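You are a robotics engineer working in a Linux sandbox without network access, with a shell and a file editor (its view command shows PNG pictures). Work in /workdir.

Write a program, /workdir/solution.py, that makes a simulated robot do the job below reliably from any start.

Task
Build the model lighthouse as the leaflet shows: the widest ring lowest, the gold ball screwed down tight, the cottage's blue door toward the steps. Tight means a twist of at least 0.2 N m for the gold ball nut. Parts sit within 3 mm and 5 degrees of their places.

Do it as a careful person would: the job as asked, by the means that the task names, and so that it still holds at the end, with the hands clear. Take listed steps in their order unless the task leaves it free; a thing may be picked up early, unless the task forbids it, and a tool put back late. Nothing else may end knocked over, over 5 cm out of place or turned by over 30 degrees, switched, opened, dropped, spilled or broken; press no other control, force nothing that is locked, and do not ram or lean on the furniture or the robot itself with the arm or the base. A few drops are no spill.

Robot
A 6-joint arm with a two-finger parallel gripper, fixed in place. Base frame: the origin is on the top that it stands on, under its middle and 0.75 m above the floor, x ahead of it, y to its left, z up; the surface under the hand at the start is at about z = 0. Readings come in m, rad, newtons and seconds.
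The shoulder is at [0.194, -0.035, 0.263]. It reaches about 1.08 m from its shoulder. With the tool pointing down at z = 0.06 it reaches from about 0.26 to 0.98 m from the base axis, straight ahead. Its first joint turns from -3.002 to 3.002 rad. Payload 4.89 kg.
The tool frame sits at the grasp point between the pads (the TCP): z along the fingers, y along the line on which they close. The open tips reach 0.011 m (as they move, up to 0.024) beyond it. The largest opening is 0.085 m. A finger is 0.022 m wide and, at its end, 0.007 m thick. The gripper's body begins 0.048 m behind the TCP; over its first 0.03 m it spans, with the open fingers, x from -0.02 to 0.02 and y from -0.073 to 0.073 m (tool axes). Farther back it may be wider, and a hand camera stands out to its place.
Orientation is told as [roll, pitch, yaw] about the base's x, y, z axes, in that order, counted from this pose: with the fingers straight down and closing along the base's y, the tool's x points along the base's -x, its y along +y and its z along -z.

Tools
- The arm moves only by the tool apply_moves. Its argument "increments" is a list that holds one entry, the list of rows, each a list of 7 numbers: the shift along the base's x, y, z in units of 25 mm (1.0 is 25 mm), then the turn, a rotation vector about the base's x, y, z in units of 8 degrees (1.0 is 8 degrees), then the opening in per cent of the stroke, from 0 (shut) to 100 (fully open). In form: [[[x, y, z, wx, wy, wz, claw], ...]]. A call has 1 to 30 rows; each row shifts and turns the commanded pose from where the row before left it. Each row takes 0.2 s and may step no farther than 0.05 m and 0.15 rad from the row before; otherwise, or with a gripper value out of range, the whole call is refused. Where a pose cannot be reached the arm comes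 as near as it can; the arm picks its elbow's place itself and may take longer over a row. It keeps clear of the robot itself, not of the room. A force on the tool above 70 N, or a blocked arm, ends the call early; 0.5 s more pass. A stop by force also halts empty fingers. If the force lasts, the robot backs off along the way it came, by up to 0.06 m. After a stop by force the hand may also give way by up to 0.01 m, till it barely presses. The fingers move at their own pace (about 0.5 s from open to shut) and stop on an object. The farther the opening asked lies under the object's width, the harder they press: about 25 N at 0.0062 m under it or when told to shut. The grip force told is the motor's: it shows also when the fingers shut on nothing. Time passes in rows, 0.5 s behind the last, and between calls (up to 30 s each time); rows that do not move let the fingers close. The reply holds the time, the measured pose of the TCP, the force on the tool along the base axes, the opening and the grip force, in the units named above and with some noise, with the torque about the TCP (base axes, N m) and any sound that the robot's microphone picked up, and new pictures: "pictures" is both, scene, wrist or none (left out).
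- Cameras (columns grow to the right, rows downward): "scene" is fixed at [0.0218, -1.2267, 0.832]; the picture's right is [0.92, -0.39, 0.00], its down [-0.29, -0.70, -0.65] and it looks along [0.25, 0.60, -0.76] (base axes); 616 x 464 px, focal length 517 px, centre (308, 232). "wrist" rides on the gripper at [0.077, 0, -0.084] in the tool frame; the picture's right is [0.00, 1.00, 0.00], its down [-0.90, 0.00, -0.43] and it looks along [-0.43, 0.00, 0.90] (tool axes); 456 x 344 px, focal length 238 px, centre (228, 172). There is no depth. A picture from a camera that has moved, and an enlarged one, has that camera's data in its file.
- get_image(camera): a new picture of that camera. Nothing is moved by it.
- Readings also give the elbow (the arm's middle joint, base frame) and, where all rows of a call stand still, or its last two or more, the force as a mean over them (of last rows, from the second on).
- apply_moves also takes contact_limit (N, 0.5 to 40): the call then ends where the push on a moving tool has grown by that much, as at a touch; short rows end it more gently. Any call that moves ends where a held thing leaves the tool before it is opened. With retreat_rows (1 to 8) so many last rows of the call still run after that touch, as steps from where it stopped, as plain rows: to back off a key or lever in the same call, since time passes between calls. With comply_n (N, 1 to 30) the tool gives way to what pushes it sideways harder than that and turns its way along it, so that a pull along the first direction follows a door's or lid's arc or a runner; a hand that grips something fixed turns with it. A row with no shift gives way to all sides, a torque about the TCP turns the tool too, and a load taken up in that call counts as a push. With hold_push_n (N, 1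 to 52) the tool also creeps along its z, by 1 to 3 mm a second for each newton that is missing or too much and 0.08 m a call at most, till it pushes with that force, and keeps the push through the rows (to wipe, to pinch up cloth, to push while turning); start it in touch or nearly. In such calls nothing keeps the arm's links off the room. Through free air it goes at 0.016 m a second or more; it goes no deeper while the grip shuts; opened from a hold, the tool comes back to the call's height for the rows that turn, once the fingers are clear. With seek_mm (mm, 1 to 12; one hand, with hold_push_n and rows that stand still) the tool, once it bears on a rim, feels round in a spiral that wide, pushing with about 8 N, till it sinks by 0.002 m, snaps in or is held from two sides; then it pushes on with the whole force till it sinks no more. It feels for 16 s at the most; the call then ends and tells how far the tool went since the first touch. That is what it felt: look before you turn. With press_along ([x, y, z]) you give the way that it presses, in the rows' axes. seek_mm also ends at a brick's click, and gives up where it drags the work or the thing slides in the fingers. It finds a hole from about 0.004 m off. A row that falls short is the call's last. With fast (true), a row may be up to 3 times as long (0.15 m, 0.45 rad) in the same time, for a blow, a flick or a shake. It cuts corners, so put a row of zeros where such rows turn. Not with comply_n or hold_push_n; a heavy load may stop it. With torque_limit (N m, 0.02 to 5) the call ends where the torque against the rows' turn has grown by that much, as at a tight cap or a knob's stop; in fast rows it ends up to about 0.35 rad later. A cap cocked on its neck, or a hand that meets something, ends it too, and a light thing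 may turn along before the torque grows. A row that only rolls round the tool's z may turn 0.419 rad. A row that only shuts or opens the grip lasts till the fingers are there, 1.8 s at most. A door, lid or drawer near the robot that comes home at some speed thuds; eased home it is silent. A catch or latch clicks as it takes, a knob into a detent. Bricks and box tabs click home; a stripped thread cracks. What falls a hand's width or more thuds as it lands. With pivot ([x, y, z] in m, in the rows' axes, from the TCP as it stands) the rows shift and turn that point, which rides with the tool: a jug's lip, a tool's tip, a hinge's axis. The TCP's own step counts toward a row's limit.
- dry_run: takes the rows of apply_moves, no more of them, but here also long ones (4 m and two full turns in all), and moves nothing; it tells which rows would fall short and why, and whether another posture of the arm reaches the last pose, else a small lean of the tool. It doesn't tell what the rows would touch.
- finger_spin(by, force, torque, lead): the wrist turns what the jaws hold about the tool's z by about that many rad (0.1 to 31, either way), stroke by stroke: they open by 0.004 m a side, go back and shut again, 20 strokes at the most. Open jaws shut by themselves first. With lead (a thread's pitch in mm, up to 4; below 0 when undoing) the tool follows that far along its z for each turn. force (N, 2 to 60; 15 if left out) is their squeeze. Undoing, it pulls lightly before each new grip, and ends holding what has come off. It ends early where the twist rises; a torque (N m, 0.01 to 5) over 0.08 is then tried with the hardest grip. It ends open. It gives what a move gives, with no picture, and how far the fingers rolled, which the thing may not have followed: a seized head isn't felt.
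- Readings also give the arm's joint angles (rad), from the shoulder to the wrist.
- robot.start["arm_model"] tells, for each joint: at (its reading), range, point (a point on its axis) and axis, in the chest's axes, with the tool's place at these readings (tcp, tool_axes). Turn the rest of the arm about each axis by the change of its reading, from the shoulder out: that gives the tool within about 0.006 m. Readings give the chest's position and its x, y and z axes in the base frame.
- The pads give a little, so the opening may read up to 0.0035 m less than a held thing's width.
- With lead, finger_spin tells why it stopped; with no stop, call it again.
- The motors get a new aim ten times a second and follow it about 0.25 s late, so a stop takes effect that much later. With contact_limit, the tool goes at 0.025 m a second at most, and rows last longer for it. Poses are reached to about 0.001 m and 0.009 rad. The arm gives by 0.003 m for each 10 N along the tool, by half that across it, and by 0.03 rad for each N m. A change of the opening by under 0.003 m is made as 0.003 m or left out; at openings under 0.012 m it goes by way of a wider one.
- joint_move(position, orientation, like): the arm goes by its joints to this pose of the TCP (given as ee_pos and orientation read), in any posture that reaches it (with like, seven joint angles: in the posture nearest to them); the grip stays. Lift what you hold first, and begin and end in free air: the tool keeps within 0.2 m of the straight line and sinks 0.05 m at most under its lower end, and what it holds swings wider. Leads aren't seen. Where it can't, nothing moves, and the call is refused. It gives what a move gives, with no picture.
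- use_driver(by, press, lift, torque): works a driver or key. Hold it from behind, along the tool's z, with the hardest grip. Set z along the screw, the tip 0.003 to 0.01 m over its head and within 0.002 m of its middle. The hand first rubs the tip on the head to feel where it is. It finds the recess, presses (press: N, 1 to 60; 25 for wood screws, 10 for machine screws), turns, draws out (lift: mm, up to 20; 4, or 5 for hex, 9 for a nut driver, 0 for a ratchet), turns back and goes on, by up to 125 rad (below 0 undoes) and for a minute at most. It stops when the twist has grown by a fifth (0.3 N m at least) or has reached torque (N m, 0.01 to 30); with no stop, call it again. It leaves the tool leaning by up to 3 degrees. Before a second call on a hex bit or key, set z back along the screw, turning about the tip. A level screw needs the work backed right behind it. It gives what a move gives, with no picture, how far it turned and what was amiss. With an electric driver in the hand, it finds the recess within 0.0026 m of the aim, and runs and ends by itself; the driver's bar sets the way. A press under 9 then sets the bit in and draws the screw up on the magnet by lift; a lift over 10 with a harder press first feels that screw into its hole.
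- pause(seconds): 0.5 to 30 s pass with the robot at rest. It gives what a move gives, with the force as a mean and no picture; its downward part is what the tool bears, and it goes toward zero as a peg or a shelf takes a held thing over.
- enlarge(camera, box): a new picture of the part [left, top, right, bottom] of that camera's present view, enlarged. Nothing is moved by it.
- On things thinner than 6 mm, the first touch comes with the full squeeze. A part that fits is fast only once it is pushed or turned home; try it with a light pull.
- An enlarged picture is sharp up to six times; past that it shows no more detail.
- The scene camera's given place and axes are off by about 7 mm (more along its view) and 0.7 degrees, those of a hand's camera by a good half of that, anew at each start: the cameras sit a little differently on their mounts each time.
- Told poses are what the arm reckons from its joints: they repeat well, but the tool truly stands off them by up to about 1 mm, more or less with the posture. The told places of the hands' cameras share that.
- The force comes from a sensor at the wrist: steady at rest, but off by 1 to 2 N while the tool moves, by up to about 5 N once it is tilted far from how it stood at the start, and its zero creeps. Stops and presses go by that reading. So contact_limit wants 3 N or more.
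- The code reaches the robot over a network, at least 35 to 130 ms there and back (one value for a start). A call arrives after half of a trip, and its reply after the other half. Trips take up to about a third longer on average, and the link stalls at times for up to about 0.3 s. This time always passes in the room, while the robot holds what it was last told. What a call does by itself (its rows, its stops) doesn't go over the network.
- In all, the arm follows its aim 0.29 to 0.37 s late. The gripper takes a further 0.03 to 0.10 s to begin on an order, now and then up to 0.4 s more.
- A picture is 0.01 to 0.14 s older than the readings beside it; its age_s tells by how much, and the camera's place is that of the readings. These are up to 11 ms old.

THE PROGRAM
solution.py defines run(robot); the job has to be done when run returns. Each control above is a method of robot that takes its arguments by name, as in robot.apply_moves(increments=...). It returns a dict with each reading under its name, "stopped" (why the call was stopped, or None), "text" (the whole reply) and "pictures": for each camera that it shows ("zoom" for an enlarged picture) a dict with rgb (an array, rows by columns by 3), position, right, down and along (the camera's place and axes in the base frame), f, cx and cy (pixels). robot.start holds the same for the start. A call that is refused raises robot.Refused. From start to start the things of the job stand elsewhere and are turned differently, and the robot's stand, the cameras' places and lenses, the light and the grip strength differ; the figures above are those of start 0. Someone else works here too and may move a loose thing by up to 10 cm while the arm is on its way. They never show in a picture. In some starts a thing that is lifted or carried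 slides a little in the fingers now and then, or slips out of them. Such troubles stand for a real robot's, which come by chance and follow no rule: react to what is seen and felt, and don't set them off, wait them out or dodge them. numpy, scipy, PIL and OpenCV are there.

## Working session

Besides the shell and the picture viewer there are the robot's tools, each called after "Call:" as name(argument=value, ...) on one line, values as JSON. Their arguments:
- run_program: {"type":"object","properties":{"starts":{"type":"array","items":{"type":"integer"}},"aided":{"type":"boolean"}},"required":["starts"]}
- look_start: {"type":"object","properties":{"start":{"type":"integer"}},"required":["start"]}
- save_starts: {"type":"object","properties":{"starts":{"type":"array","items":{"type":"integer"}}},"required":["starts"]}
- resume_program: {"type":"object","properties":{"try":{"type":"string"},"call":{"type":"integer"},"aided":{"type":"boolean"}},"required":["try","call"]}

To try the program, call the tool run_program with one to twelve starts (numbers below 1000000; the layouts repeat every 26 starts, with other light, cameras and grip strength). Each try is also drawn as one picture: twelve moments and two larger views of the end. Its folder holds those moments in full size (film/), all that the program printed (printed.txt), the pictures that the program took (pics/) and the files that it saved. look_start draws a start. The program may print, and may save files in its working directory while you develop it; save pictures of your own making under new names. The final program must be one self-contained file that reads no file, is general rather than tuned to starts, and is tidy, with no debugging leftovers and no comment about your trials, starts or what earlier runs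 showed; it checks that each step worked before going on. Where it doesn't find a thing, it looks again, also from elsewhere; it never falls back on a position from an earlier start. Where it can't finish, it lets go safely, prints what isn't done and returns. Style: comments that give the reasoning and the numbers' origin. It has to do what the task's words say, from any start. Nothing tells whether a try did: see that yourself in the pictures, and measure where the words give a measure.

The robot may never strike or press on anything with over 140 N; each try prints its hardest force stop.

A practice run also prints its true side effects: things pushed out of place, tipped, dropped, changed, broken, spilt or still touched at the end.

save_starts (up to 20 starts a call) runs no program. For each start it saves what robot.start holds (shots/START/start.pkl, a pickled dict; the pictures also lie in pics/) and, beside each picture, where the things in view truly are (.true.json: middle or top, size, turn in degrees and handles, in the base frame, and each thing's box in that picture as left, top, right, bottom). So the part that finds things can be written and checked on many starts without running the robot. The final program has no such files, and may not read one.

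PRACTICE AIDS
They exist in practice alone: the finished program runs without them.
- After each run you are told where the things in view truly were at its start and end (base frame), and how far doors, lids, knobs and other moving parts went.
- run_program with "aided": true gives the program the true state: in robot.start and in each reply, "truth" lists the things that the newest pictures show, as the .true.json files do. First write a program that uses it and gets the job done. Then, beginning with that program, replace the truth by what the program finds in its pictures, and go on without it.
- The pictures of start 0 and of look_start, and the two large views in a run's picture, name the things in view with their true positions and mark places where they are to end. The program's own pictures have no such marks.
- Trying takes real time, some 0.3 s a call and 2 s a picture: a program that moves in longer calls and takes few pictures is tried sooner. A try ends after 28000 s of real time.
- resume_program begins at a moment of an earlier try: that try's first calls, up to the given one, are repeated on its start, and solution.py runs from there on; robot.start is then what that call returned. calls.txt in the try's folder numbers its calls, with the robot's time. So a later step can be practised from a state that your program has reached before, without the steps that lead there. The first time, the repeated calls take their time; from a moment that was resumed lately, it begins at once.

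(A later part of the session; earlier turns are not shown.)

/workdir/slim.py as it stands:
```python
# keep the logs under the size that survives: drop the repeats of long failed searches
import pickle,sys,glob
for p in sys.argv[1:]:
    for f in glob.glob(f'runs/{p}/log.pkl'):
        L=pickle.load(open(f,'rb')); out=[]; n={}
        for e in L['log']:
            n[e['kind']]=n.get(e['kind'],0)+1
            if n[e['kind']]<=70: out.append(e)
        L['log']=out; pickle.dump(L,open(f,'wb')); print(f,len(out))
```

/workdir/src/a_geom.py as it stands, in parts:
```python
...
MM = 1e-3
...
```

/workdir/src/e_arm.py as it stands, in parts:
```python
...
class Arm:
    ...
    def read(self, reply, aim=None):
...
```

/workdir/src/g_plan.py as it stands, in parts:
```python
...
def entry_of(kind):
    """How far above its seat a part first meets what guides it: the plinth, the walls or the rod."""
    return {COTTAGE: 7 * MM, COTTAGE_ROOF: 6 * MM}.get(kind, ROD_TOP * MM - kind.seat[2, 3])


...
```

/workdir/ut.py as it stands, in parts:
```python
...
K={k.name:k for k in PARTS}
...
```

Call:
run_program(starts=[157,146,138,184,186,190,193,197,201,203,205,207], aided=true)

```text
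start 157: the program ran to its end; ended at 2691 s after 1345 calls; force stops 0; side effects: none; picture: runs/029_start157/film.png
truly, at the start (base frame, m): grey model rock middle [0.099, -0.668, 0.112], turned -136.0 degrees; widest white tower ring middle [0.31, -0.246, 0.021], turned 117.0 degrees; wide red tower ring middle [0.072, -0.379, 0.021], turned -101.0 degrees; middle white tower ring middle [0.335, -0.351, 0.019], turned 86.0 degrees; narrow red tower ring middle [0.196, -0.282, 0.021], turned -89.0 degrees; narrowest white tower ring middle [0.081, -0.298, 0.021], turned -32.0 degrees; gallery middle [0.197, -0.37, 0.016], turned -89.0 degrees; yellow lens middle [0.221, -0.947, 0.02], turned 178.0 degrees; lantern glass middle [0.11, -0.95, 0.024], turned -90.0 degrees; round red roof middle [0.178, -0.858, 0.019], turned -180.0 degrees; white cottage middle [0.29, -0.834, 0.023], turned -160.0 degrees; cottage roof middle [0.298, -0.937, 0.025], turned -86.0 degrees; gold ball nut middle [0.003, -0.896, 0.013], turned -100.0 degrees; lighthouse ring board middle [0.196, -0.326, 0.004], turned -89.0 degrees; mosquito heater switch middle [0.41, -0.56, 0.025], turned to -7.0 degrees (shut -7.0, open 7.0); mosquito mat heater plug middle [0.588, -0.4, 0.15], turned -90.0 degrees
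truly, at the end (base frame, m): grey model rock middle [0.1, -0.669, 0.112], turned -136.0 degrees; widest white tower ring middle [0.144, -0.65, 0.037], turned 145.0 degrees; wide red tower ring middle [0.144, -0.651, 0.063], turned -135.0 degrees; middle white tower ring middle [0.143, -0.65, 0.089], turned 85.0 degrees; narrow red tower ring middle [0.144, -0.65, 0.115], turned -86.0 degrees; narrowest white tower ring middle [0.144, -0.651, 0.141], turned -38.0 degrees; gallery middle [0.144, -0.651, 0.162], turned -96.0 degrees; yellow lens middle [0.144, -0.651, 0.175], turned 167.0 degrees; lantern glass middle [0.144, -0.651, 0.175], turned -79.0 degrees; round red roof middle [0.143, -0.651, 0.202], turned 60.0 degrees; white cottage middle [0.075, -0.715, 0.039], turned -136.0 degrees; cottage roof middle [0.075, -0.716, 0.065], turned 44.0 degrees; gold ball nut middle [0.055, -0.461, 0.012], turned -49.0 degrees; lighthouse ring board middle [0.197, -0.326, 0.004], turned -89.0 degrees
truly, parts that move: mosquito heater switch turns from -7 (shut) to 7 (open) degrees: -7 at the start, -7 to -7 on the way, -7 at the end; desk fan vanes turns from 0 (shut) to 180 (open) degrees: 0 at the start, 0 to 0 on the way, 0 at the end; desk fan speed dial turns from 0 (shut) to 120 (open) degrees: 0 at the start, 0 to 0 on the way, 0 at the end
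Trouble with the middle white ring: it slipped out of the fingers.
Trouble with the round roof: it slipped out of the fingers.
Trouble with the gold ball nut: it could not be set down handily.
Trouble with the gold ball nut: it could not be set down handily.
Trouble with the gold ball nut: it could not be set down handily.
Trouble with the gold ball nut: it could not be set down handily.
Trouble with the gold ball nut: it could not be set down handily.
Trouble with the gold ball nut: it slipped out of the fingers.
Trouble with the gold ball nut: it could not be set down handily.
Trouble with the gold ball nut: it could not be set down handily.
Trouble with the gold ball nut: it could not be set down handily.
Stopped: the gold ball nut could not be fitted. Not fitted: gold ball nut
END call 1345 t 2691.4

start 146: the program ran to its end; ended at 1244 s after 540 calls; force stops 0; side effects: none; picture: runs/029_start146/film.png
truly, at the start (base frame, m): grey model rock middle [0.237, -0.639, 0.112], turned -58.0 degrees; widest white tower ring middle [0.42, -0.242, 0.02], turned 53.0 degrees; wide red tower ring middle [0.157, -0.417, 0.019], turned 100.0 degrees; middle white tower ring middle [0.384, -0.38, 0.021], turned -90.0 degrees; narrow red tower ring middle [0.299, -0.292, 0.021], turned -90.0 degrees; narrowest white tower ring middle [0.198, -0.342, 0.021], turned -131.0 degrees; gallery middle [0.299, -0.38, 0.016], turned -90.0 degrees; yellow lens middle [0.217, -0.821, 0.02], turned -123.0 degrees; lantern glass middle [0.239, -0.925, 0.024], turned -94.0 degrees; round red roof middle [0.309, -0.845, 0.019], turned 116.0 degrees; white cottage middle [0.382, -0.841, 0.023], turned 1.0 degrees; cottage roof middle [0.424, -0.914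, 0.025], turned 103.0 degrees; gold ball nut middle [0.168, -0.833, 0.02], turned -150.0 degrees; lighthouse ring board middle [0.299, -0.336, 0.004], turned -90.0 degrees; mosquito heater switch middle [0.51, -0.56, 0.025], turned to -7.0 degrees (shut -7.0, open 7.0); mosquito mat heater middle [0.558, -0.57, 0.028], turned -90.0 degrees
truly, at the end (base frame, m): grey model rock middle [0.236, -0.637, 0.112], turned -57.0 degrees; widest white tower ring middle [0.227, -0.591, 0.037], turned -46.0 degrees; wide red tower ring middle [0.227, -0.591, 0.063], turned 132.0 degrees; middle white tower ring middle [0.227, -0.591, 0.089], turned -110.0 degrees; narrow red tower ring middle [0.226, -0.591, 0.115], turned -112.0 degrees; white cottage middle [0.278, -0.67, 0.039], turned -57.0 degrees; cottage roof middle [0.278, -0.671, 0.065], turned -57.0 degrees; lighthouse parts board middle [0.298, -0.89, 0.004], turned -89.0 degrees
truly, parts that move: mosquito heater switch turns from -7 (shut) to 7 (open) degrees: -7 at the start, -7 to -7 on the way, -7 at the end
Trouble with the narrowest white ring: it slipped out of the fingers.
Trouble with the round roof: the fingers missed it.
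Trouble with the round roof: it slipped out of the fingers.
The lighthouse is built.
END call 540 t 1243.5

start 138: the program ran to its end; ended at 1127 s after 470 calls; force stops 0; side effects: none; picture: runs/029_start138/film.png
truly, at the start (base frame, m): grey model rock middle [0.096, -0.641, 0.112], turned -30.0 degrees; widest white tower ring middle [0.299, -0.223, 0.021], turned -150.0 degrees; wide red tower ring middle [0.098, -0.405, 0.021], turned 134.0 degrees; middle white tower ring middle [0.294, -0.385, 0.021], turned 7.0 degrees; narrow red tower ring middle [0.191, -0.271, 0.021], turned -85.0 degrees; narrowest white tower ring middle [0.12, -0.287, 0.021], turned 163.0 degrees; gallery middle [0.199, -0.358, 0.016], turned -85.0 degrees; yellow lens middle [0.216, -0.815, 0.02], turned 169.0 degrees; lantern glass middle [0.097, -0.882, 0.024], turned 172.0 degrees; round red roof middle [0.17, -0.927, 0.019], turned -97.0 degrees; white cottage middle [0.272, -0.826, 0.023], turned 149.0 degrees; cottage roof middle [0.271, -0.927, 0.025], turned 5.0 degrees; gold ball nut middle [0.067, -0.823, 0.02], turned 111.0 degrees; mosquito mat heater plug middle [0.588, -0.4, 0.15], turned -90.0 degrees; desk fan plug middle [0.588, -0.17, 0.15], turned -90.0 degrees; mosquito mat heater cord middle [0.546, -0.45, 0.027]
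truly, at the end (base frame, m): grey model rock middle [0.096, -0.64, 0.112], turned -30.0 degrees; widest white tower ring middle [0.065, -0.603, 0.037], turned 73.0 degrees; wide red tower ring middle [0.066, -0.603, 0.063], turned 156.0 degrees; middle white tower ring middle [0.066, -0.603, 0.089], turned -25.0 degrees; narrow red tower ring middle [0.066, -0.602, 0.115], turned -95.0 degrees; narrowest white tower ring middle [0.066, -0.602, 0.141], turned 151.0 degrees; gallery middle [0.066, -0.603, 0.162], turned -84.0 degrees; yellow lens middle [0.066, -0.603, 0.175], turned 158.0 degrees; lantern glass middle [0.066, -0.604, 0.175], turned 169.0 degrees; round red roof middle [0.066, -0.602, 0.201], turned -97.0 degrees; white cottage middle [0.147, -0.65, 0.039], turned -30.0 degrees; cottage roof middle [0.146, -0.65, 0.065], turned -30.0 degrees; gold ball nut middle [0.066, -0.603, 0.223], turned 101.0 degrees; lighthouse parts board middle [0.183, -0.893, 0.004], turned -85.0 degrees; lighthouse leaflet middle [0.473, -0.839, 0.133], turned -90.0 degrees
truly, parts that move: mosquito heater switch turns from -7 (shut) to 7 (open) degrees: -7 at the start, -7 to -7 on the way, -7 at the end
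The lighthouse is built.
END call 470 t 1127.1

start 184: the program ran to its end; ended at 1479 s after 636 calls; force stops 0; side effects: none; picture: runs/029_start184/film.png
truly, at the start (base frame, m): grey model rock middle [0.269, -0.598, 0.112], turned 103.0 degrees; widest white tower ring middle [0.423, -0.23, 0.021], turned 71.0 degrees; wide red tower ring middle [0.215, -0.314, 0.021], turned -90.0 degrees; middle white tower ring middle [0.396, -0.338, 0.021], turned -89.0 degrees; narrow red tower ring middle [0.3, -0.226, 0.021], turned -90.0 degrees; narrowest white tower ring middle [0.234, -0.23, 0.021], turned 138.0 degrees; gallery middle [0.3, -0.314, 0.016], turned -90.0 degrees; yellow lens middle [0.231, -0.85, 0.02], turned 5.0 degrees; lantern glass middle [0.21, -0.9, 0.024], turned -90.0 degrees; round red roof middle [0.306, -0.792, 0.019], turned 11.0 degrees; white cottage middle [0.411, -0.833, 0.023], turned 53.0 degrees; cottage roof middle [0.176, -0.833, 0.025], turned 8.0 degrees; gold ball nut middle [0.29, -0.862, 0.02], turned -137.0 degrees; mosquito mat heater plug middle [0.688, -0.35, 0.15], turned -90.0 degrees; desk fan plug middle [0.688, -0.12, 0.15], turned -90.0 degrees; mosquito mat heater cord middle [0.646, -0.4, 0.027]
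truly, at the end (base frame, m): grey model rock middle [0.268, -0.6, 0.112], turned 102.0 degrees; widest white tower ring middle [0.26, -0.647, 0.037], turned 26.0 degrees; wide red tower ring middle [0.26, -0.647, 0.063], turned -110.0 degrees; middle white tower ring middle [0.26, -0.647, 0.089], turned -94.0 degrees; narrow red tower ring middle [0.26, -0.647, 0.115], turned -102.0 degrees; narrowest white tower ring middle [0.26, -0.647, 0.141], turned 152.0 degrees; gallery middle [0.26, -0.648, 0.162], turned 27.0 degrees; yellow lens middle [0.26, -0.648, 0.175], turned 22.0 degrees; lantern glass middle [0.26, -0.649, 0.175], turned -92.0 degrees; round red roof middle [0.26, -0.648, 0.201], turned 20.0 degrees; white cottage middle [0.24, -0.556, 0.039], turned 102.0 degrees; cottage roof middle [0.24, -0.555, 0.065], turned 102.0 degrees; gold ball nut middle [0.26, -0.647, 0.223], turned 63.0 degrees; lighthouse ring board middle [0.258, -0.274, 0.004], turned -86.0 degrees; mosquito heater switch middle [0.51, -0.51, 0.025], turned to -7.0 degrees (shut -7.0, open 7.0)
truly, parts that move: desk fan vanes turns from 0 (shut) to 180 (open) degrees: 0 at the start, 0 to 0 on the way, 0 at the end; mosquito heater switch turns from -7 (shut) to 7 (open) degrees: -7 at the start, -7 to -7 on the way, -7 at the end; desk fan speed dial turns from 0 (shut) to 120 (open) degrees: 0 at the start, 0 to 0 on the way, 0 at the end
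The lighthouse is built.
END call 636 t 1479.4

start 186: the program ran to its end; ended at 2267 s after 1199 calls; force stops 0; side effects: lh roof on the floor; picture: runs/029_start186/film.png
truly, at the start (base frame, m): grey model rock middle [0.241, -0.538, 0.112], turned 176.0 degrees; widest white tower ring middle [0.439, -0.19, 0.019], turned -152.0 degrees; wide red tower ring middle [0.159, -0.358, 0.019], turned 100.0 degrees; middle white tower ring middle [0.428, -0.328, 0.021], turned -15.0 degrees; narrow red tower ring middle [0.3, -0.226, 0.021], turned -90.0 degrees; narrowest white tower ring middle [0.215, -0.226, 0.021], turned -90.0 degrees; gallery middle [0.3, -0.314, 0.016], turned -90.0 degrees; yellow lens middle [0.393, -0.832, 0.02], turned 13.0 degrees; lantern glass middle [0.175, -0.864, 0.024], turned -164.0 degrees; round red roof middle [0.269, -0.782, 0.019], turned 174.0 degrees; white cottage middle [0.342, -0.808, 0.023], turned -92.0 degrees; cottage roof middle [0.363, -0.899, 0.025], turned -2.0 degrees; gold ball nut middle [0.475, -0.794, 0.013], turned 104.0 degrees
truly, at the end (base frame, m): grey model rock middle [0.245, -0.539, 0.112], turned 176.0 degrees; gallery middle [0.288, -0.559, 0.162], turned -94.0 degrees; lantern glass middle [0.289, -0.56, 0.175], turned -155.0 degrees; white cottage middle [0.18, -0.618, 0.024], turned 168.0 degrees; cottage roof middle [0.179, -0.658, 0.014], turned -10.0 degrees; lighthouse parts board middle [0.28, -0.853, 0.004], turned -92.0 degrees; lighthouse leaflet middle [0.583, -0.786, 0.133], turned -90.0 degrees
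truly, parts that move: mosquito heater switch turns from -7 (shut) to 7 (open) degrees: -7 at the start, -7 to -7 on the way, -7 at the end; desk fan speed dial turns from 0 (shut) to 120 (open) degrees: 0 at the start, 0 to 0 on the way, 0 at the end; desk fan vanes turns from 0 (shut) to 180 (open) degrees: 0 at the start, 0 to 0 on the way, 0 at the end
Trouble with the round roof: it did not go down onto its seat.
Trouble with the round roof: it did not go down onto its seat.
Trouble with the round roof: not to be found: round roof.
Stopped: the round roof could not be fitted. Not fitted: round roof, gold ball nut
END call 1199 t 2266.5

start 190: the program ran to its end; ended at 1309 s after 593 calls; force stops 0; side effects: none; picture: runs/029_start190/film.png
truly, at the start (base frame, m): grey model rock middle [0.096, -0.641, 0.112], turned -30.0 degrees; widest white tower ring middle [0.299, -0.223, 0.021], turned -150.0 degrees; wide red tower ring middle [0.098, -0.405, 0.021], turned 134.0 degrees; middle white tower ring middle [0.294, -0.385, 0.021], turned 7.0 degrees; narrow red tower ring middle [0.191, -0.271, 0.021], turned -85.0 degrees; narrowest white tower ring middle [0.12, -0.287, 0.021], turned 163.0 degrees; gallery middle [0.199, -0.358, 0.016], turned -85.0 degrees; yellow lens middle [0.216, -0.815, 0.02], turned 169.0 degrees; lantern glass middle [0.097, -0.882, 0.024], turned 172.0 degrees; round red roof middle [0.17, -0.927, 0.019], turned -97.0 degrees; white cottage middle [0.272, -0.826, 0.023], turned 149.0 degrees; cottage roof middle [0.271, -0.927, 0.025], turned 5.0 degrees; gold ball nut middle [0.067, -0.823, 0.02], turned 111.0 degrees; lighthouse ring board middle [0.195, -0.314, 0.004], turned -85.0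 degrees; mosquito heater switch middle [0.41, -0.56, 0.025], turned to -7.0 degrees (shut -7.0, open 7.0); mosquito mat heater middle [0.458, -0.57, 0.028], turned -90.0 degrees
truly, at the end (base frame, m): grey model rock middle [0.096, -0.639, 0.112], turned -30.0 degrees; widest white tower ring middle [0.065, -0.602, 0.037], turned 73.0 degrees; wide red tower ring middle [0.065, -0.602, 0.063], turned 158.0 degrees; middle white tower ring middle [0.066, -0.603, 0.089], turned -24.0 degrees; narrow red tower ring middle [0.066, -0.602, 0.115], turned -128.0 degrees; narrowest white tower ring middle [0.066, -0.602, 0.141], turned 151.0 degrees; gallery middle [0.066, -0.602, 0.162], turned -106.0 degrees; yellow lens middle [0.066, -0.602, 0.175], turned 156.0 degrees; lantern glass middle [0.067, -0.602, 0.175], turned 162.0 degrees; round red roof middle [0.066, -0.602, 0.201], turned -95.0 degrees; white cottage middle [0.147, -0.649, 0.039], turned -30.0 degrees; cottage roof middle [0.147, -0.649, 0.065], turned -30.0 degrees; gold ball nut middle [0.066, -0.602, 0.223], turned 99.0 degrees; lighthouse parts board middle [0.183, -0.893, 0.004], turned -85.0 degrees; lighthouse leaflet middle [0.473, -0.839, 0.133], turned -90.0 degrees
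truly, parts that move: mosquito heater switch turns from -7 (shut) to 7 (open) degrees: -7 at the start, -7 to -7 on the way, -7 at the end
Trouble with the narrow red ring: it has been moved.
The lighthouse is built.
END call 593 t 1309.0

start 193: the program ran to its end; ended at 1817 s after 904 calls; force stops 0; side effects: none; picture: runs/029_start193/film.png
truly, at the start (base frame, m): grey model rock middle [0.242, -0.615, 0.112], turned -106.0 degrees; widest white tower ring middle [0.415, -0.266, 0.021], turned 23.0 degrees; wide red tower ring middle [0.194, -0.419, 0.02], turned -166.0 degrees; middle white tower ring middle [0.406, -0.4, 0.021], turned 59.0 degrees; narrow red tower ring middle [0.292, -0.276, 0.021], turned -89.0 degrees; narrowest white tower ring middle [0.207, -0.278, 0.021], turned -89.0 degrees; gallery middle [0.294, -0.364, 0.016], turned -89.0 degrees; yellow lens middle [0.19, -0.876, 0.02], turned 8.0 degrees; lantern glass middle [0.185, -0.948, 0.024], turned 86.0 degrees; round red roof middle [0.303, -0.889, 0.019], turned 20.0 degrees; white cottage middle [0.429, -0.833, 0.021], turned -49.0 degrees; cottage roof middle [0.419, -0.919, 0.025], turned 104.0 degrees; gold ball nut middle [0.143, -0.768, 0.013], turned 37.0 degrees; lighthouse ring board middle [0.293, -0.32, 0.004], turned -89.0 degrees; mosquito heater switch middle [0.51, -0.56, 0.025], turned to -7.0 degrees (shut -7.0, open 7.0); lighthouse parts board middle [0.3, -0.91, 0.004], turned -90.0 degrees
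truly, at the end (base frame, m): grey model rock middle [0.243, -0.613, 0.112], turned -106.0 degrees; widest white tower ring middle [0.272, -0.575, 0.037], turned -2.0 degrees; wide red tower ring middle [0.271, -0.575, 0.063], turned -152.0 degrees; middle white tower ring middle [0.271, -0.575, 0.089], turned 47.0 degrees; narrow red tower ring middle [0.271, -0.575, 0.115], turned -100.0 degrees; gallery middle [0.271, -0.575, 0.162], turned -91.0 degrees; round red roof middle [0.271, -0.575, 0.201], turned 29.0 degrees; white cottage middle [0.246, -0.665, 0.039], turned -106.0 degrees; cottage roof middle [0.245, -0.665, 0.065], turned -106.0 degrees; lighthouse leaflet middle [0.57, -0.835, 0.133], turned -90.0 degrees; mosquito heater switch middle [0.51, -0.56, 0.025], turned to -7.0 degrees (shut -7.0, open 7.0); lighthouse parts board middle [0.3, -0.91, 0.004], turned -90.0 degrees; mosquito mat heater middle [0.558, -0.57, 0.028], turned -90.0 degrees
truly, parts that move: mosquito heater switch turns from -7 (shut) to 7 (open) degrees: -7 at the start, -7 to -7 on the way, -7 at the end
Trouble with the gallery: it did not go down onto its seat.
Trouble with the lantern glass: it has been moved.
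The lighthouse is built.
END call 904 t 1816.6

start 197: the program ran to its end; ended at 1299 s after 566 calls; force stops 0; side effects: none; picture: runs/029_start197/film.png
truly, at the start (base frame, m): grey model rock middle [0.244, -0.642, 0.112], turned -39.0 degrees; widest white tower ring middle [0.401, -0.228, 0.021], turned 133.0 degrees; wide red tower ring middle [0.168, -0.382, 0.021], turned -133.0 degrees; middle white tower ring middle [0.392, -0.414, 0.019], turned -146.0 degrees; narrow red tower ring middle [0.291, -0.276, 0.021], turned -88.0 degrees; narrowest white tower ring middle [0.206, -0.278, 0.021], turned -88.0 degrees; gallery middle [0.294, -0.364, 0.016], turned -88.0 degrees; yellow lens middle [0.321, -0.906, 0.02], turned 155.0 degrees; lantern glass middle [0.228, -0.902, 0.024], turned -10.0 degrees; round red roof middle [0.287, -0.837, 0.019], turned -90.0 degrees; white cottage middle [0.388, -0.818, 0.023], turned 90.0 degrees; cottage roof middle [0.377, -0.924, 0.025], turned 0.0 degrees; gold ball nut middle [0.171, -0.886, 0.02], turned -160.0 degrees; lighthouse ring board middle [0.293, -0.32, 0.004], turned -88.0 degrees; desk fan plug middle [0.688, -0.17, 0.15], turned -90.0 degrees; mosquito mat heater plug middle [0.688, -0.4, 0.15], turned -90.0 degrees
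truly, at the end (base frame, m): grey model rock middle [0.243, -0.641, 0.112], turned -39.0 degrees; white cottage middle [0.291, -0.659, 0.039], turned -39.0 degrees; cottage roof middle [0.291, -0.658, 0.065], turned -40.0 degrees; lighthouse parts board middle [0.292, -0.882, 0.004], turned -90.0 degrees; lighthouse leaflet middle [0.57, -0.835, 0.133], turned -90.0 degrees; mosquito heater switch middle [0.51, -0.56, 0.025], turned to -7.0 degrees (shut -7.0, open 7.0)
truly, parts that move: mosquito heater switch turns from -7 (shut) to 7 (open) degrees: -7 at the start, -7 to -7 on the way, -7 at the end
Trouble with the round roof: it has been moved.
The lighthouse is built.
END call 566 t 1299.2

start 201: the program ran to its end; ended at 1571 s after 609 calls; force stops 0; side effects: none; picture: runs/029_start201/film.png
truly, at the start (base frame, m): grey model rock middle [0.156, -0.57, 0.112], turned 74.0 degrees; widest white tower ring middle [0.368, -0.175, 0.02], turned 1.0 degrees; wide red tower ring middle [0.153, -0.294, 0.021], turned -102.0 degrees; middle white tower ring middle [0.354, -0.371, 0.019], turned 110.0 degrees; narrow red tower ring middle [0.25, -0.226, 0.021], turned -90.0 degrees; narrowest white tower ring middle [0.314, -0.257, 0.021], turned 84.0 degrees; gallery middle [0.25, -0.314, 0.016], turned -90.0 degrees; yellow lens middle [0.142, -0.843, 0.02], turned 83.0 degrees; lantern glass middle [0.11, -0.793, 0.021], turned -129.0 degrees; round red roof middle [0.229, -0.793, 0.019], turned -52.0 degrees; white cottage middle [0.326, -0.756, 0.021], turned -100.0 degrees; cottage roof middle [0.362, -0.857, 0.025], turned 83.0 degrees; gold ball nut middle [0.301, -0.858, 0.02], turned -3.0 degrees; lighthouse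 ring board middle [0.25, -0.27, 0.004], turned -90.0 degrees; mosquito heater switch middle [0.46, -0.51, 0.025], turned to -7.0 degrees (shut -7.0, open 7.0); mosquito mat heater plug middle [0.638, -0.35, 0.15], turned -90.0 degrees
truly, at the end (base frame, m): grey model rock middle [0.155, -0.57, 0.112], turned 73.0 degrees; widest white tower ring middle [0.125, -0.608, 0.037], turned -16.0 degrees; wide red tower ring middle [0.125, -0.607, 0.063], turned -91.0 degrees; middle white tower ring middle [0.125, -0.608, 0.089], turned 93.0 degrees; narrow red tower ring middle [0.125, -0.608, 0.115], turned -108.0 degrees; narrowest white tower ring middle [0.125, -0.608, 0.141], turned 52.0 degrees; gallery middle [0.125, -0.608, 0.162], turned -109.0 degrees; yellow lens middle [0.126, -0.608, 0.175], turned 90.0 degrees; lantern glass middle [0.124, -0.609, 0.175], turned -178.0 degrees; round red roof middle [0.125, -0.607, 0.201], turned -50.0 degrees; white cottage middle [0.153, -0.517, 0.039], turned 73.0 degrees; cottage roof middle [0.154, -0.518, 0.065], turned -107.0 degrees; gold ball nut middle [0.125, -0.608, 0.223], turned -19.0 degrees; lighthouse ring board middle [0.25, -0.27, 0.004], turned -90.0 degrees; mosquito heater switch middle [0.46, -0.51, 0.025], turned to -7.0 degrees (shut -7.0, open 7.0)
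truly, parts that move: mosquito heater switch turns from -7 (shut) to 7 (open) degrees: -7 at the start, -7 to -7 on the way, -7 at the end
The cottage roof has left its place.
The cottage has left its place.
The lighthouse is built.
END call 609 t 1570.9

start 203: the program ran to its end; ended at 1498 s after 656 calls; force stops 0; side effects: none; picture: runs/029_start203/film.png
truly, at the start (base frame, m): grey model rock middle [0.258, -0.607, 0.112], turned 177.0 degrees; widest white tower ring middle [0.385, -0.276, 0.021], turned -90.0 degrees; wide red tower ring middle [0.192, -0.361, 0.021], turned -144.0 degrees; middle white tower ring middle [0.404, -0.353, 0.021], turned 179.0 degrees; narrow red tower ring middle [0.3, -0.276, 0.021], turned -90.0 degrees; narrowest white tower ring middle [0.215, -0.276, 0.021], turned -90.0 degrees; gallery middle [0.3, -0.364, 0.016], turned -90.0 degrees; yellow lens middle [0.363, -0.886, 0.02], turned 106.0 degrees; lantern glass middle [0.256, -0.951, 0.024], turned 22.0 degrees; round red roof middle [0.273, -0.865, 0.019], turned 106.0 degrees; white cottage middle [0.392, -0.813, 0.022], turned -157.0 degrees; cottage roof middle [0.443, -0.92, 0.021], turned 85.0 degrees; gold ball nut middle [0.174, -0.883, 0.02], turned 128.0 degrees; lighthouse ring board middle [0.3, -0.32, 0.004], turned -90.0 degrees
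truly, at the end (base frame, m): grey model rock middle [0.26, -0.607, 0.112], turned 178.0 degrees; widest white tower ring middle [0.303, -0.626, 0.037], turned 166.0 degrees; wide red tower ring middle [0.304, -0.626, 0.063], turned -93.0 degrees; white cottage middle [0.21, -0.622, 0.039], turned 177.0 degrees; cottage roof middle [0.21, -0.623, 0.065], turned 177.0 degrees; lighthouse parts board middle [0.3, -0.91, 0.004], turned -90.0 degrees
truly, parts that move: mosquito heater switch turns from -7 (shut) to 7 (open) degrees: -7 at the start, -7 to -7 on the way, -7 at the end; desk fan speed dial turns from 0 (shut) to 120 (open) degrees: 0 at the start, 0 to 0 on the way, 0 at the end
Trouble with the widest white ring: it did not go down onto its seat.
The cottage roof has left its place.
The lighthouse is built.
END call 656 t 1498.4

start 205: the program ran to its end; ended at 1234 s after 539 calls; force stops 0; side effects: none; picture: runs/029_start205/film.png
truly, at the start (base frame, m): grey model rock middle [0.25, -0.653, 0.112], turned -110.0 degrees; widest white tower ring middle [0.398, -0.236, 0.021], turned -125.0 degrees; wide red tower ring middle [0.185, -0.347, 0.021], turned 14.0 degrees; middle white tower ring middle [0.408, -0.391, 0.021], turned 50.0 degrees; narrow red tower ring middle [0.3, -0.276, 0.021], turned -90.0 degrees; narrowest white tower ring middle [0.198, -0.277, 0.021], turned 2.0 degrees; gallery middle [0.3, -0.364, 0.016], turned -90.0 degrees; yellow lens middle [0.217, -0.893, 0.02], turned -160.0 degrees; lantern glass middle [0.218, -0.947, 0.024], turned -87.0 degrees; round red roof middle [0.298, -0.857, 0.019], turned -87.0 degrees; white cottage middle [0.421, -0.826, 0.023], turned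 -4.0 degrees; cottage roof middle [0.398, -0.921, 0.025], turned 9.0 degrees; gold ball nut middle [0.189, -0.851, 0.02], turned -149.0 degrees; lighthouse ring board middle [0.3, -0.32, 0.004], turned -90.0 degrees; mosquito heater switch middle [0.51, -0.56, 0.025], turned to -7.0 degrees (shut -7.0, open 7.0); mosquito mat heater middle [0.558, -0.57, 0.028], turned -90.0 degrees
truly, at the end (base frame, m): grey model rock middle [0.251, -0.651, 0.112], turned -109.0 degrees; widest white tower ring middle [0.282, -0.615, 0.037], turned 146.0 degrees; wide red tower ring middle [0.282, -0.615, 0.063], turned 54.0 degrees; middle white tower ring middle [0.283, -0.615, 0.089], turned 33.0 degrees; narrow red tower ring middle [0.283, -0.615, 0.115], turned -105.0 degrees; gallery middle [0.283, -0.614, 0.162], turned -98.0 degrees; white cottage middle [0.251, -0.704, 0.039], turned -109.0 degrees; cottage roof middle [0.252, -0.704, 0.065], turned 71.0 degrees; lighthouse leaflet middle [0.57, -0.835, 0.133], turned -90.0 degrees; lighthouse parts board middle [0.305, -0.902, 0.004], turned -87.0 degrees
truly, parts that move: mosquito heater switch turns from -7 (shut) to 7 (open) degrees: -7 at the start, -7 to -7 on the way, -7 at the end; desk fan vanes turns from 0 (shut) to 180 (open) degrees: 0 at the start, 0 to 0 on the way, 0 at the end; desk fan speed dial turns from 0 (shut) to 120 (open) degrees: 0 at the start, 0 to 0 on the way, 0 at the end
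Trouble with the wide red ring: it did not go down onto its seat.
The lighthouse is built.
END call 539 t 1233.6

start 207: the program ran to its end; ended at 1252 s after 511 calls; force stops 0; side effects: none; picture: runs/029_start207/film.png
truly, at the start (base frame, m): grey model rock middle [0.18, -0.561, 0.112], turned 71.0 degrees; widest white tower ring middle [0.397, -0.213, 0.021], turned -119.0 degrees; wide red tower ring middle [0.167, -0.344, 0.021], turned 179.0 degrees; middle white tower ring middle [0.38, -0.348, 0.021], turned 136.0 degrees; narrow red tower ring middle [0.304, -0.239, 0.021], turned 26.0 degrees; narrowest white tower ring middle [0.195, -0.233, 0.021], turned -90.0 degrees; gallery middle [0.283, -0.363, 0.016], turned 119.0 degrees; yellow lens middle [0.236, -0.765, 0.02], turned -73.0 degrees; lantern glass middle [0.223, -0.884, 0.024], turned -86.0 degrees; round red roof middle [0.301, -0.792, 0.019], turned -86.0 degrees; white cottage middle [0.391, -0.784, 0.023], turned 4.0 degrees; cottage roof middle [0.397, -0.872, 0.025], turned 4.0 degrees; gold ball nut middle [0.271, -0.853, 0.02], turned -73.0 degrees; mosquito mat heater plug middle [0.688, -0.35, 0.15], turned -90.0 degrees; desk fan plug middle [0.688, -0.12, 0.15], turned -90.0 degrees; desk fan vanes middle [0.445, 0.06, 0.265], turned to 0.0 degrees (shut 0.0, open 180.0)
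truly, at the end (base frame, m): grey model rock middle [0.179, -0.561, 0.112], turned 70.0 degrees; widest white tower ring middle [0.147, -0.597, 0.037], turned -137.0 degrees; wide red tower ring middle [0.147, -0.596, 0.063], turned -158.0 degrees; middle white tower ring middle [0.147, -0.597, 0.089], turned 104.0 degrees; narrow red tower ring middle [0.147, -0.597, 0.115], turned 6.0 degrees; narrowest white tower ring middle [0.147, -0.597, 0.141], turned -94.0 degrees; gallery middle [0.147, -0.597, 0.162], turned 99.0 degrees; yellow lens middle [0.147, -0.597, 0.175], turned -74.0 degrees; lantern glass middle [0.147, -0.598, 0.175], turned -103.0 degrees; round red roof middle [0.147, -0.597, 0.201], turned -86.0 degrees; white cottage middle [0.179, -0.509, 0.039], turned 70.0 degrees; cottage roof middle [0.18, -0.509, 0.065], turned 70.0 degrees; gold ball nut middle [0.147, -0.597, 0.223], turned -84.0 degrees; lighthouse ring board middle [0.281, -0.276, 0.004], turned -90.0 degrees
truly, parts that move: desk fan vanes turns from 0 (shut) to 180 (open) degrees: 0 at the start, 0 to 0 on the way, 0 at the end; mosquito heater switch turns from -7 (shut) to 7 (open) degrees: -7 at the start, -7 to -7 on the way, -7 at the end; desk fan speed dial turns from 0 (shut) to 120 (open) degrees: 0 at the start, 0 to 0 on the way, 0 at the end
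Trouble with the lantern glass: the fingers met something on their way down.
The lighthouse is built.
END call 511 t 1251.8
```

```bash
cd /workdir && timeout 500 python3 slim.py '029_*' | tail -3; cat > bs2.py <<'E'
exec(open('bl.py').read())
import re
for f in sorted(glob.glob('runs/%s/notes.txt'%sys.argv[1])):
    kind=None; seq=[]; lean=None; tot=0
    def flush():
        if len([s for s in seq if s[0] in 'DT'])>1 or any(s[0]=='p' for s in seq): print(f.split('/')[1][9:],kind.name[:12],'L',lean,' '.join(seq))
    for l in open(f):
        if l.startswith('=='): flush(); seq=[]; kind=K[l[3:].split(' call')[0]]
        m=re.match(r'plan .* lean (-?\d+)',l)
        if m: flush(); seq=[]; lean=int(m.group(1))
        if l.startswith('HOOK'): seq.append('HOOK')
        if 'thud' in l: seq.append('THUD')
        m=re.match(r'  down (\w+) left (-?[\d.]+)',l)
        if m: seq.append('D%.0f/%.0f%s'%(entry_of(kind)/MM-float(m[2]),float(m[2]),'' if m[1]=='True' else '!'))
        m=re.match(r'   probe (\S+) (\d+) \[(.*?), (.*?), (.*?)\]',l)
        if m:
            if float(m[5])<=-2.5: seq.append('in(%s,%s)'%(m[3],m[4]))
            elif seq[-1][0]=='p': seq[-1]='p%d'%(int(seq[-1][1:])+1)
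            else: seq.append('p1')
    flush()
E
python3 bs2.py '029_*' | cut -c1-170
```

```text
runs/029_start201/log.pkl 238
runs/029_start205/log.pkl 200
runs/029_start190/log.pkl 216
138 wide red rin L 35 D12/161 p3 in(0.3,-0.1) D172/1
146 middle white L 35 D13/134 p1 in(0.1,-0.6) D146/1
146 lens L 0 D12/48 in(-0.2,0.4) D58/2
146 round roof L 0 D13/19 in(-0.3,1.0) D31/1
157 widest white L -50 D-1/200 p3 in(1.7,0.4) D198/2
157 middle white L 35 D14/133 p10 in(-0.6,0.0) D146/1
157 lens L 15 D13/47 in(0.2,0.5) D59/1
184 cottage L 15 HOOK D-0/8 p8 in(-2.8,0.8) D7/0
184 cottage roof L 0 HOOK D-1/7 p5 in(1.3,1.4) D5/1
184 middle white L 35 D14/133 in(-0.3,0.5) D146/1
184 gallery L 0 HOOK D-0/69 in(-0.5,1.3) D15/54 p1 in(-0.1,-0.4) D67/2
184 lens L 0 HOOK D-1/61 p6 in(-0.2,3.0) D13/47 p11 in(0.6,-0.1) D59/1
184 round roof L 0 HOOK D-0/32 p1 in(0.2,-1.1) D14/18 p5 in(-0.7,-0.4) D32/0
186 cottage L 0 HOOK D-0/8 p5 in(2.1,-0.1) D6/0
186 cottage roof L 15 HOOK D-1/7 p5 in(1.8,1.1) D5/1
186 wide red rin L -50 D14/159 p4 in(-0.2,-1.0) D173/0
186 middle white L 35 D13/134 in(0.0,1.3) D146/1
186 gallery L 0 HOOK D-2/71 in(-0.8,1.4) D12/57 p8 in(-0.3,0.1) D67/2
186 lens L 0 HOOK D-2/62 in(-0.1,1.7) D12/48 p2 in(-0.1,0.0) D58/2
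186 round roof L 0 HOOK D-1/33 p11 in(2.3,0.5) D27/5
186 round roof L 0 HOOK D-1/33 p1 in(0.5,-1.2) D13/20 p26
186 round roof L 0 HOOK D-1/33 p3 in(1.3,-0.1) D28/4
186 round roof L 0 HOOK D-1/33 p1 in(1.2,-0.9) D13/19 p4 in(0.5,0.8) D27/5
186 round roof L 0 HOOK D-1/33 p2 in(-1.7,1.0) D27/6
186 round roof L 0 HOOK D-1/33 p6 in(-1.0,3.1) D13/20 p2 in(-0.7,-0.2) D27/5
186 round roof L 0 HOOK D-1/33 p8 in(-2.1,1.8) D27/5
186 round roof L 0 HOOK D13/20 p26 THUD THUD
190 cottage L 0 HOOK D-1/8 p8 in(2.8,0.2) D6/0
190 cottage roof L 15 HOOK D-1/7 p1 in(-0.8,-1.0) D5/1
190 gallery L 0 HOOK D-1/70 p10 in(-2.8,0.8) D68/1
190 lens L 0 HOOK D-1/61 p6 in(1.2,2.5) D13/47 p4 in(-0.2,-0.4) D59/1
190 round roof L 0 HOOK D-0/32 in(0.8,1.2) D32/0
193 cottage L 0 HOOK D-1/8 in(1.6,0.1) D6/1
193 cottage roof L 25 HOOK D-0/6 in(-0.1,-1.3) D5/1
193 widest white L 35 D13/186 p3 in(0.3,0.3) D198/0
193 middle white L 35 D14/133 in(-0.2,1.1) D147/0
193 gallery L 0 HOOK D-1/70 in(-0.1,1.4) D13/56 p26
193 gallery L 0 HOOK D-1/70 p1 in(-0.6,-1.4) D13/56 p9 in(-0.1,0.3) D68/1
193 lens L 0 HOOK D-1/61 p2 in(-1.8,1.0) D13/47 p8 in(-0.5,0.0) D59/1
193 lantern glas L 0 HOOK D57/7 p23 in(1.6,1.8) D61/3
193 round roof L 0 HOOK D7/26 in(0.0,1.1) D9/23 p4 in(-0.3,-0.3) D31/2
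193 gold ball nu L 0 HOOK D9/3 THUD
197 widest white L 35 D14/185 in(-0.2,0.8) D198/1
197 middle white L 35 D13/134 in(0.0,0.1) D147/0
197 narrowest wh L -25 D13/82 p11 in(0.5,0.5) D95/0
197 lens L 15 D13/47 p13 in(-0.3,0.2) D59/1
197 round roof L 0 D14/18 in(-0.2,1.1) D32/0
201 widest white L -50 D13/186 p10 in(-0.6,-0.1) D198/0
201 wide red rin L -50 D14/159 p6 in(0.5,0.3) D173/-0
201 lens L 0 D13/47 in(-0.5,1.2) D58/2
203 widest white L -50 D13/186 p26
203 wide red rin L 35 D-1/174 in(-0.9,0.7) D14/159 p2 in(-0.8,-0.1) D172/1
203 middle white L 35 D14/134 in(-0.3,0.8) D147/0
203 narrow red r L -25 D14/107 p3 in(0.2,0.1) D121/0
203 narrowest wh L -25 D13/82 in(-0.5,1.5) D94/1
205 wide red rin L -50 D14/159 p26
205 lens L 0 D13/47 in(-0.6,0.3) D59/1
207 widest white L -50 D13/186 p4 in(-0.4,-0.2) D198/1
207 wide red rin L -50 D14/159 p8 in(-0.8,0.4) D173/0
207 narrow red r L -25 D14/107 p1 in(0.4,-0.3) D121/-0
207 lens L 0 D13/47 in(-0.2,0.9) D59/1
```

```bash
cd /workdir && grep -n "thud\|TRUTH moved\|MISHAP\|^==" runs/029_start201/notes.txt | cut -c1-170 | tail -22; echo; grep -n "thud\|TRUTH moved\|MISHAP\|^==" runs/029_start203/notes.txt | cut -c1-170 | tail -22; echo;  sed -n '/== gold/,$p' runs/029_start193/notes.txt | grep -v "spot\|scan" | cut -c1-200 | head -30
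```

```text
18:== cottage call 45 t 112.8
39:== cottage roof call 79 t 245.4
52:== widest white ring call 109 t 305.1
68:   #140 TRUTH moved narrow red tower ring [0.25, -0.226, 0.021] -> [0.253, -0.221, 0.021] yaw -90.0 -96.0 tilt 0
79:== wide red ring call 168 t 428.6
105:== middle white ring call 221 t 551.6
118:== narrow red ring call 253 t 622.0
132:== narrowest white ring call 287 t 697.0
145:== gallery call 319 t 762.9
159:== lens call 352 t 828.5
175:== lantern glass call 390 t 894.1
189:== round roof call 423 t 957.9
203:== gold ball nut call 457 t 1012.8
226:== cottage call 501 t 1319.1
275:== cottage roof call 574 t 1506.6

23:== cottage call 51 t 151.9
44:== cottage roof call 83 t 243.7
66:== widest white ring call 134 t 353.8
107:MISHAP call 214 it did not go down onto its seat
122:== wide red ring call 254 t 572.9
144:== middle white ring call 302 t 650.2
161:== narrow red ring call 340 t 719.5
164:   #345 TRUTH moved gallery [0.3, -0.364, 0.016] -> [0.256, -0.335, 0.016] yaw -90.0 -88.0 tilt 0
183:== narrowest white ring call 385 t 798.2
200:== gallery call 423 t 870.3
215:== lens call 459 t 933.8
229:== lantern glass call 492 t 994.1
249:== round roof call 535 t 1079.7
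262:== gold ball nut call 567 t 1133.6
285:== cottage roof call 611 t 1393.8

== gold ball nut call 783 t 1403.5
inspect gold ball nut 0.64 [144.1, -767.4, 14.2] tilt 84.2 [-1.1, -0.0, 0.9]
   vs truth [1.0, 0.6, 1.2] tilt 85
restage [279.2, -358.2, 8.0] gold ball nut 0.9 0.0 lean -65 tip [-6.7, 0.0, 13.9] flaw 0.57 cost 0.91 open 12
  before 0.79 1.0 [-0.7, -2.2, -1.0] 0.01
  shut 25.6 26.0 26.8 [-1.1, -0.3, 0.9] [-0.5, -0.5, 0.6]
  first 0.74 [0.5, -0.1, -1.1] [0. 0. 0.]
  hold 0.74 0.74 [-0.2, -0.1, -0.1] across 0.3 turned 0.0 opening 25.6
  hold 0.86 0.86 [-0.3, 0.1, -0.2] across 0.3 turned 0.0 opening 25.6
  set down [0.4, 0.1, 0.2] [-3.0, -1.6, 0.1]
inspect gold ball nut 0.83 [279.9, -357.1, 19.0] tilt 0.0 [-0.1, -0.1, -1.0]
   vs truth [-0.1, 0.9, -1.0] tilt 0
plan gold ball nut 0.9 0.0 lean 0 tip [0.0, 0.0, 5.0] flaw 0.00 cost 0.01 open 12
  before 0.86 0.91 [-0.4, -0.6, 1.6] 0.1
  shut 25.6 26.0 30.8 [-1.3, -0.1, -0.1] [0.2, 0.0, 0.4]
  first 0.85 [0.9, -0.2, -1.5] [-0.  0.  0.]
  hold 0.51 0.84 [-0.1, 0.3, -0.8] across 0.6 turned 0.0 opening 25.6
  sight 0.81 0.74 [-0.1, -0.5, 1.0] 0.0 [0.3, -0.3, 0.5]
HOOK miss [1.7, -1.4]
  hold 0.62 0.79 [1.2, 0.5, -1.8] across 0.5 turned 0.0 opening 25.6
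  hold 0.54 0.74 [1.8, 0.1, -2.4] across 0.1 turned 0.0 opening 25.6
  down True left 2.7 [0.2, -0.3] [-1.1, -0.4, 0.5] 25.6
   #833 the grip shut on nothing
   #833 ['heard: thud']
  spin [1.1, -0.3, 7.7] ['strokes: 2', 'stopped: the grip shut on nothing'] 1532.7
  seated 0.18 0.93 [-1.4, 2.9, -1.0] 17.95 18.18
inspect gold ball nut 0.68 [384.9, -667.2, 12.4] tilt 0.0 [0.5, -0.9, 0.0]
   vs truth [-0.1, 0.8, 0.4] tilt 0
restage [385.6, -379.4, 8.0] gold ball nut 0.9 0.0 lean -15 tip [-0.2, 0.0, 6.4] flaw 0.13 cost 0.02 open 12
  before 0.82 1.0 [0.2, -0.9, 0.6] 0.02
```

```bash
cd /workdir && sed -n '/== gold/,$p' runs/029_start157/notes.txt | grep -v "spot\|scan\|hold\|before" | cut -c1-150 | head -42
```

```text
== gold ball nut call 617 t 1364.1
inspect gold ball nut 0.6 [2.0, -894.1, 14.3] tilt 85.69 [-1.0, -0.3, 0.9]
   vs truth [-1.0, 1.9, 1.3] tilt 85
restage [55.0, -460.0, 0.0] gold ball nut 0.9 0.0 lean -65 tip [-6.7, 0.0, 13.9] flaw 0.57 cost 1.02 open 12
  shut 25.6 26.0 29.7 [1.1, 0.9, 1.8] [-0.0, 0.2, 0.7]
  first 0.81 [0.7, 0.1, -0.3] [-0.  0. -0.]
  set down [0.3, -0.1, 0.9] [-0.5, 1.1, 1.7]
inspect gold ball nut 0.75 [56.0, -459.2, 12.1] tilt 0.0 [-0.5, -0.1, 0.1]
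   vs truth [-0.1, 0.7, 0.1] tilt 0
restage [55.0, -460.0, 0.0] gold ball nut 0.9 0.0 lean -15 tip [-0.2, 0.0, 6.4] flaw 0.13 cost 0.06 open 12
  shut 26.0 26.0 32.3 [0.5, 1.5, 1.6] [0.3, -0.3, 0.1]
  first 0.89 [0.1, 0.3, -0.7] [0. 0. 0.]
  set down [-0.5, -0.1, 0.6] [0.9, 1.4, 1.9]
inspect gold ball nut 0.76 [54.9, -459.7, 12.1] tilt 0.0 [-0.5, -0.1, 0.0]
   vs truth [-0.2, 1.3, 0.1] tilt 0
restage [55.0, -460.0, 0.0] gold ball nut 0.9 0.0 lean -15 tip [-0.2, 0.0, 6.4] flaw 0.13 cost 0.06 open 12
  shut 26.0 26.0 32.5 [0.8, 1.1, 0.8] [-0.0, 0.0, -0.3]
  first 0.84 [0.8, 0.1, -1.1] [ 0. -0.  0.]
  set down [-0.2, 0.1, 0.6] [0.6, 1.2, 1.8]
inspect gold ball nut 0.76 [55.7, -459.3, 12.0] tilt 0.0 [-0.4, 0.0, -0.0]
   vs truth [-0.4, 0.6, 0.0] tilt 0
restage [55.0, -460.0, 0.0] gold ball nut 0.9 0.0 lean -15 tip [-0.2, 0.0, 6.4] flaw 0.13 cost 0.06 open 12
  shut 26.0 26.0 32.5 [0.7, 1.2, 1.4] [0.1, -0.0, -0.1]
  first 0.88 [0.6, 0.5, -0.6] [0. 0. 0.]
  set down [0.2, -0.6, 0.5] [0.4, 0.9, 1.5]
MISHAP call 706 it could not be set down handily
inspect gold ball nut 0.74 [55.7, -460.3, 12.2] tilt 0.0 [-0.5, 0.1, 0.1]
   vs truth [-0.4, 0.6, 0.2] tilt 0
restage [55.0, -460.0, 0.0] gold ball nut 0.9 0.0 lean -15 tip [-0.2, 0.0, 6.4] flaw 0.13 cost 0.06 open 12
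  shut 26.0 26.0 32.1 [0.0, 1.0, 1.5] [0.1, -0.2, 0.3]
  first 0.86 [0.5, 0.3, -0.6] [ 0. -0.  0.]
  set down [-0.6, 0.0, 0.3] [0.2, 1.2, 1.7]
inspect gold ball nut 0.75 [54.9, -459.7, 11.9] tilt 0.0 [-0.5, 0.1, 0.2]
   vs truth [-0.1, 1.2, -0.1] tilt 0
restage [55.0, -460.0, 0.0] gold ball nut 0.9 0.0 lean -15 tip [-0.2, 0.0, 6.4] flaw 0.13 cost 0.06 open 12
  shut 26.0 26.0 32.1 [0.5, 1.3, 1.5] [0.0, -0.2, 0.2]
  first 0.85 [0.5, 0.3, -1.1] [0. 0. 0.]
  set down [0.6, -0.5, 0.3] [1.0, 0.8, 2.0]
inspect gold ball nut 0.76 [55.7, -459.9, 12.1] tilt 0.0 [-0.4, -0.1, 0.0]
   vs truth [-0.3, 1.0, 0.1] tilt 0
restage [55.0, -460.0, 0.0] gold ball nut 0.9 0.0 lean -15 tip [-0.2, 0.0, 6.4] flaw 0.13 cost 0.06 open 12
  shut 26.0 26.0 32.0 [0.8, 1.2, 1.5] [0.4, -0.4, 0.2]
```

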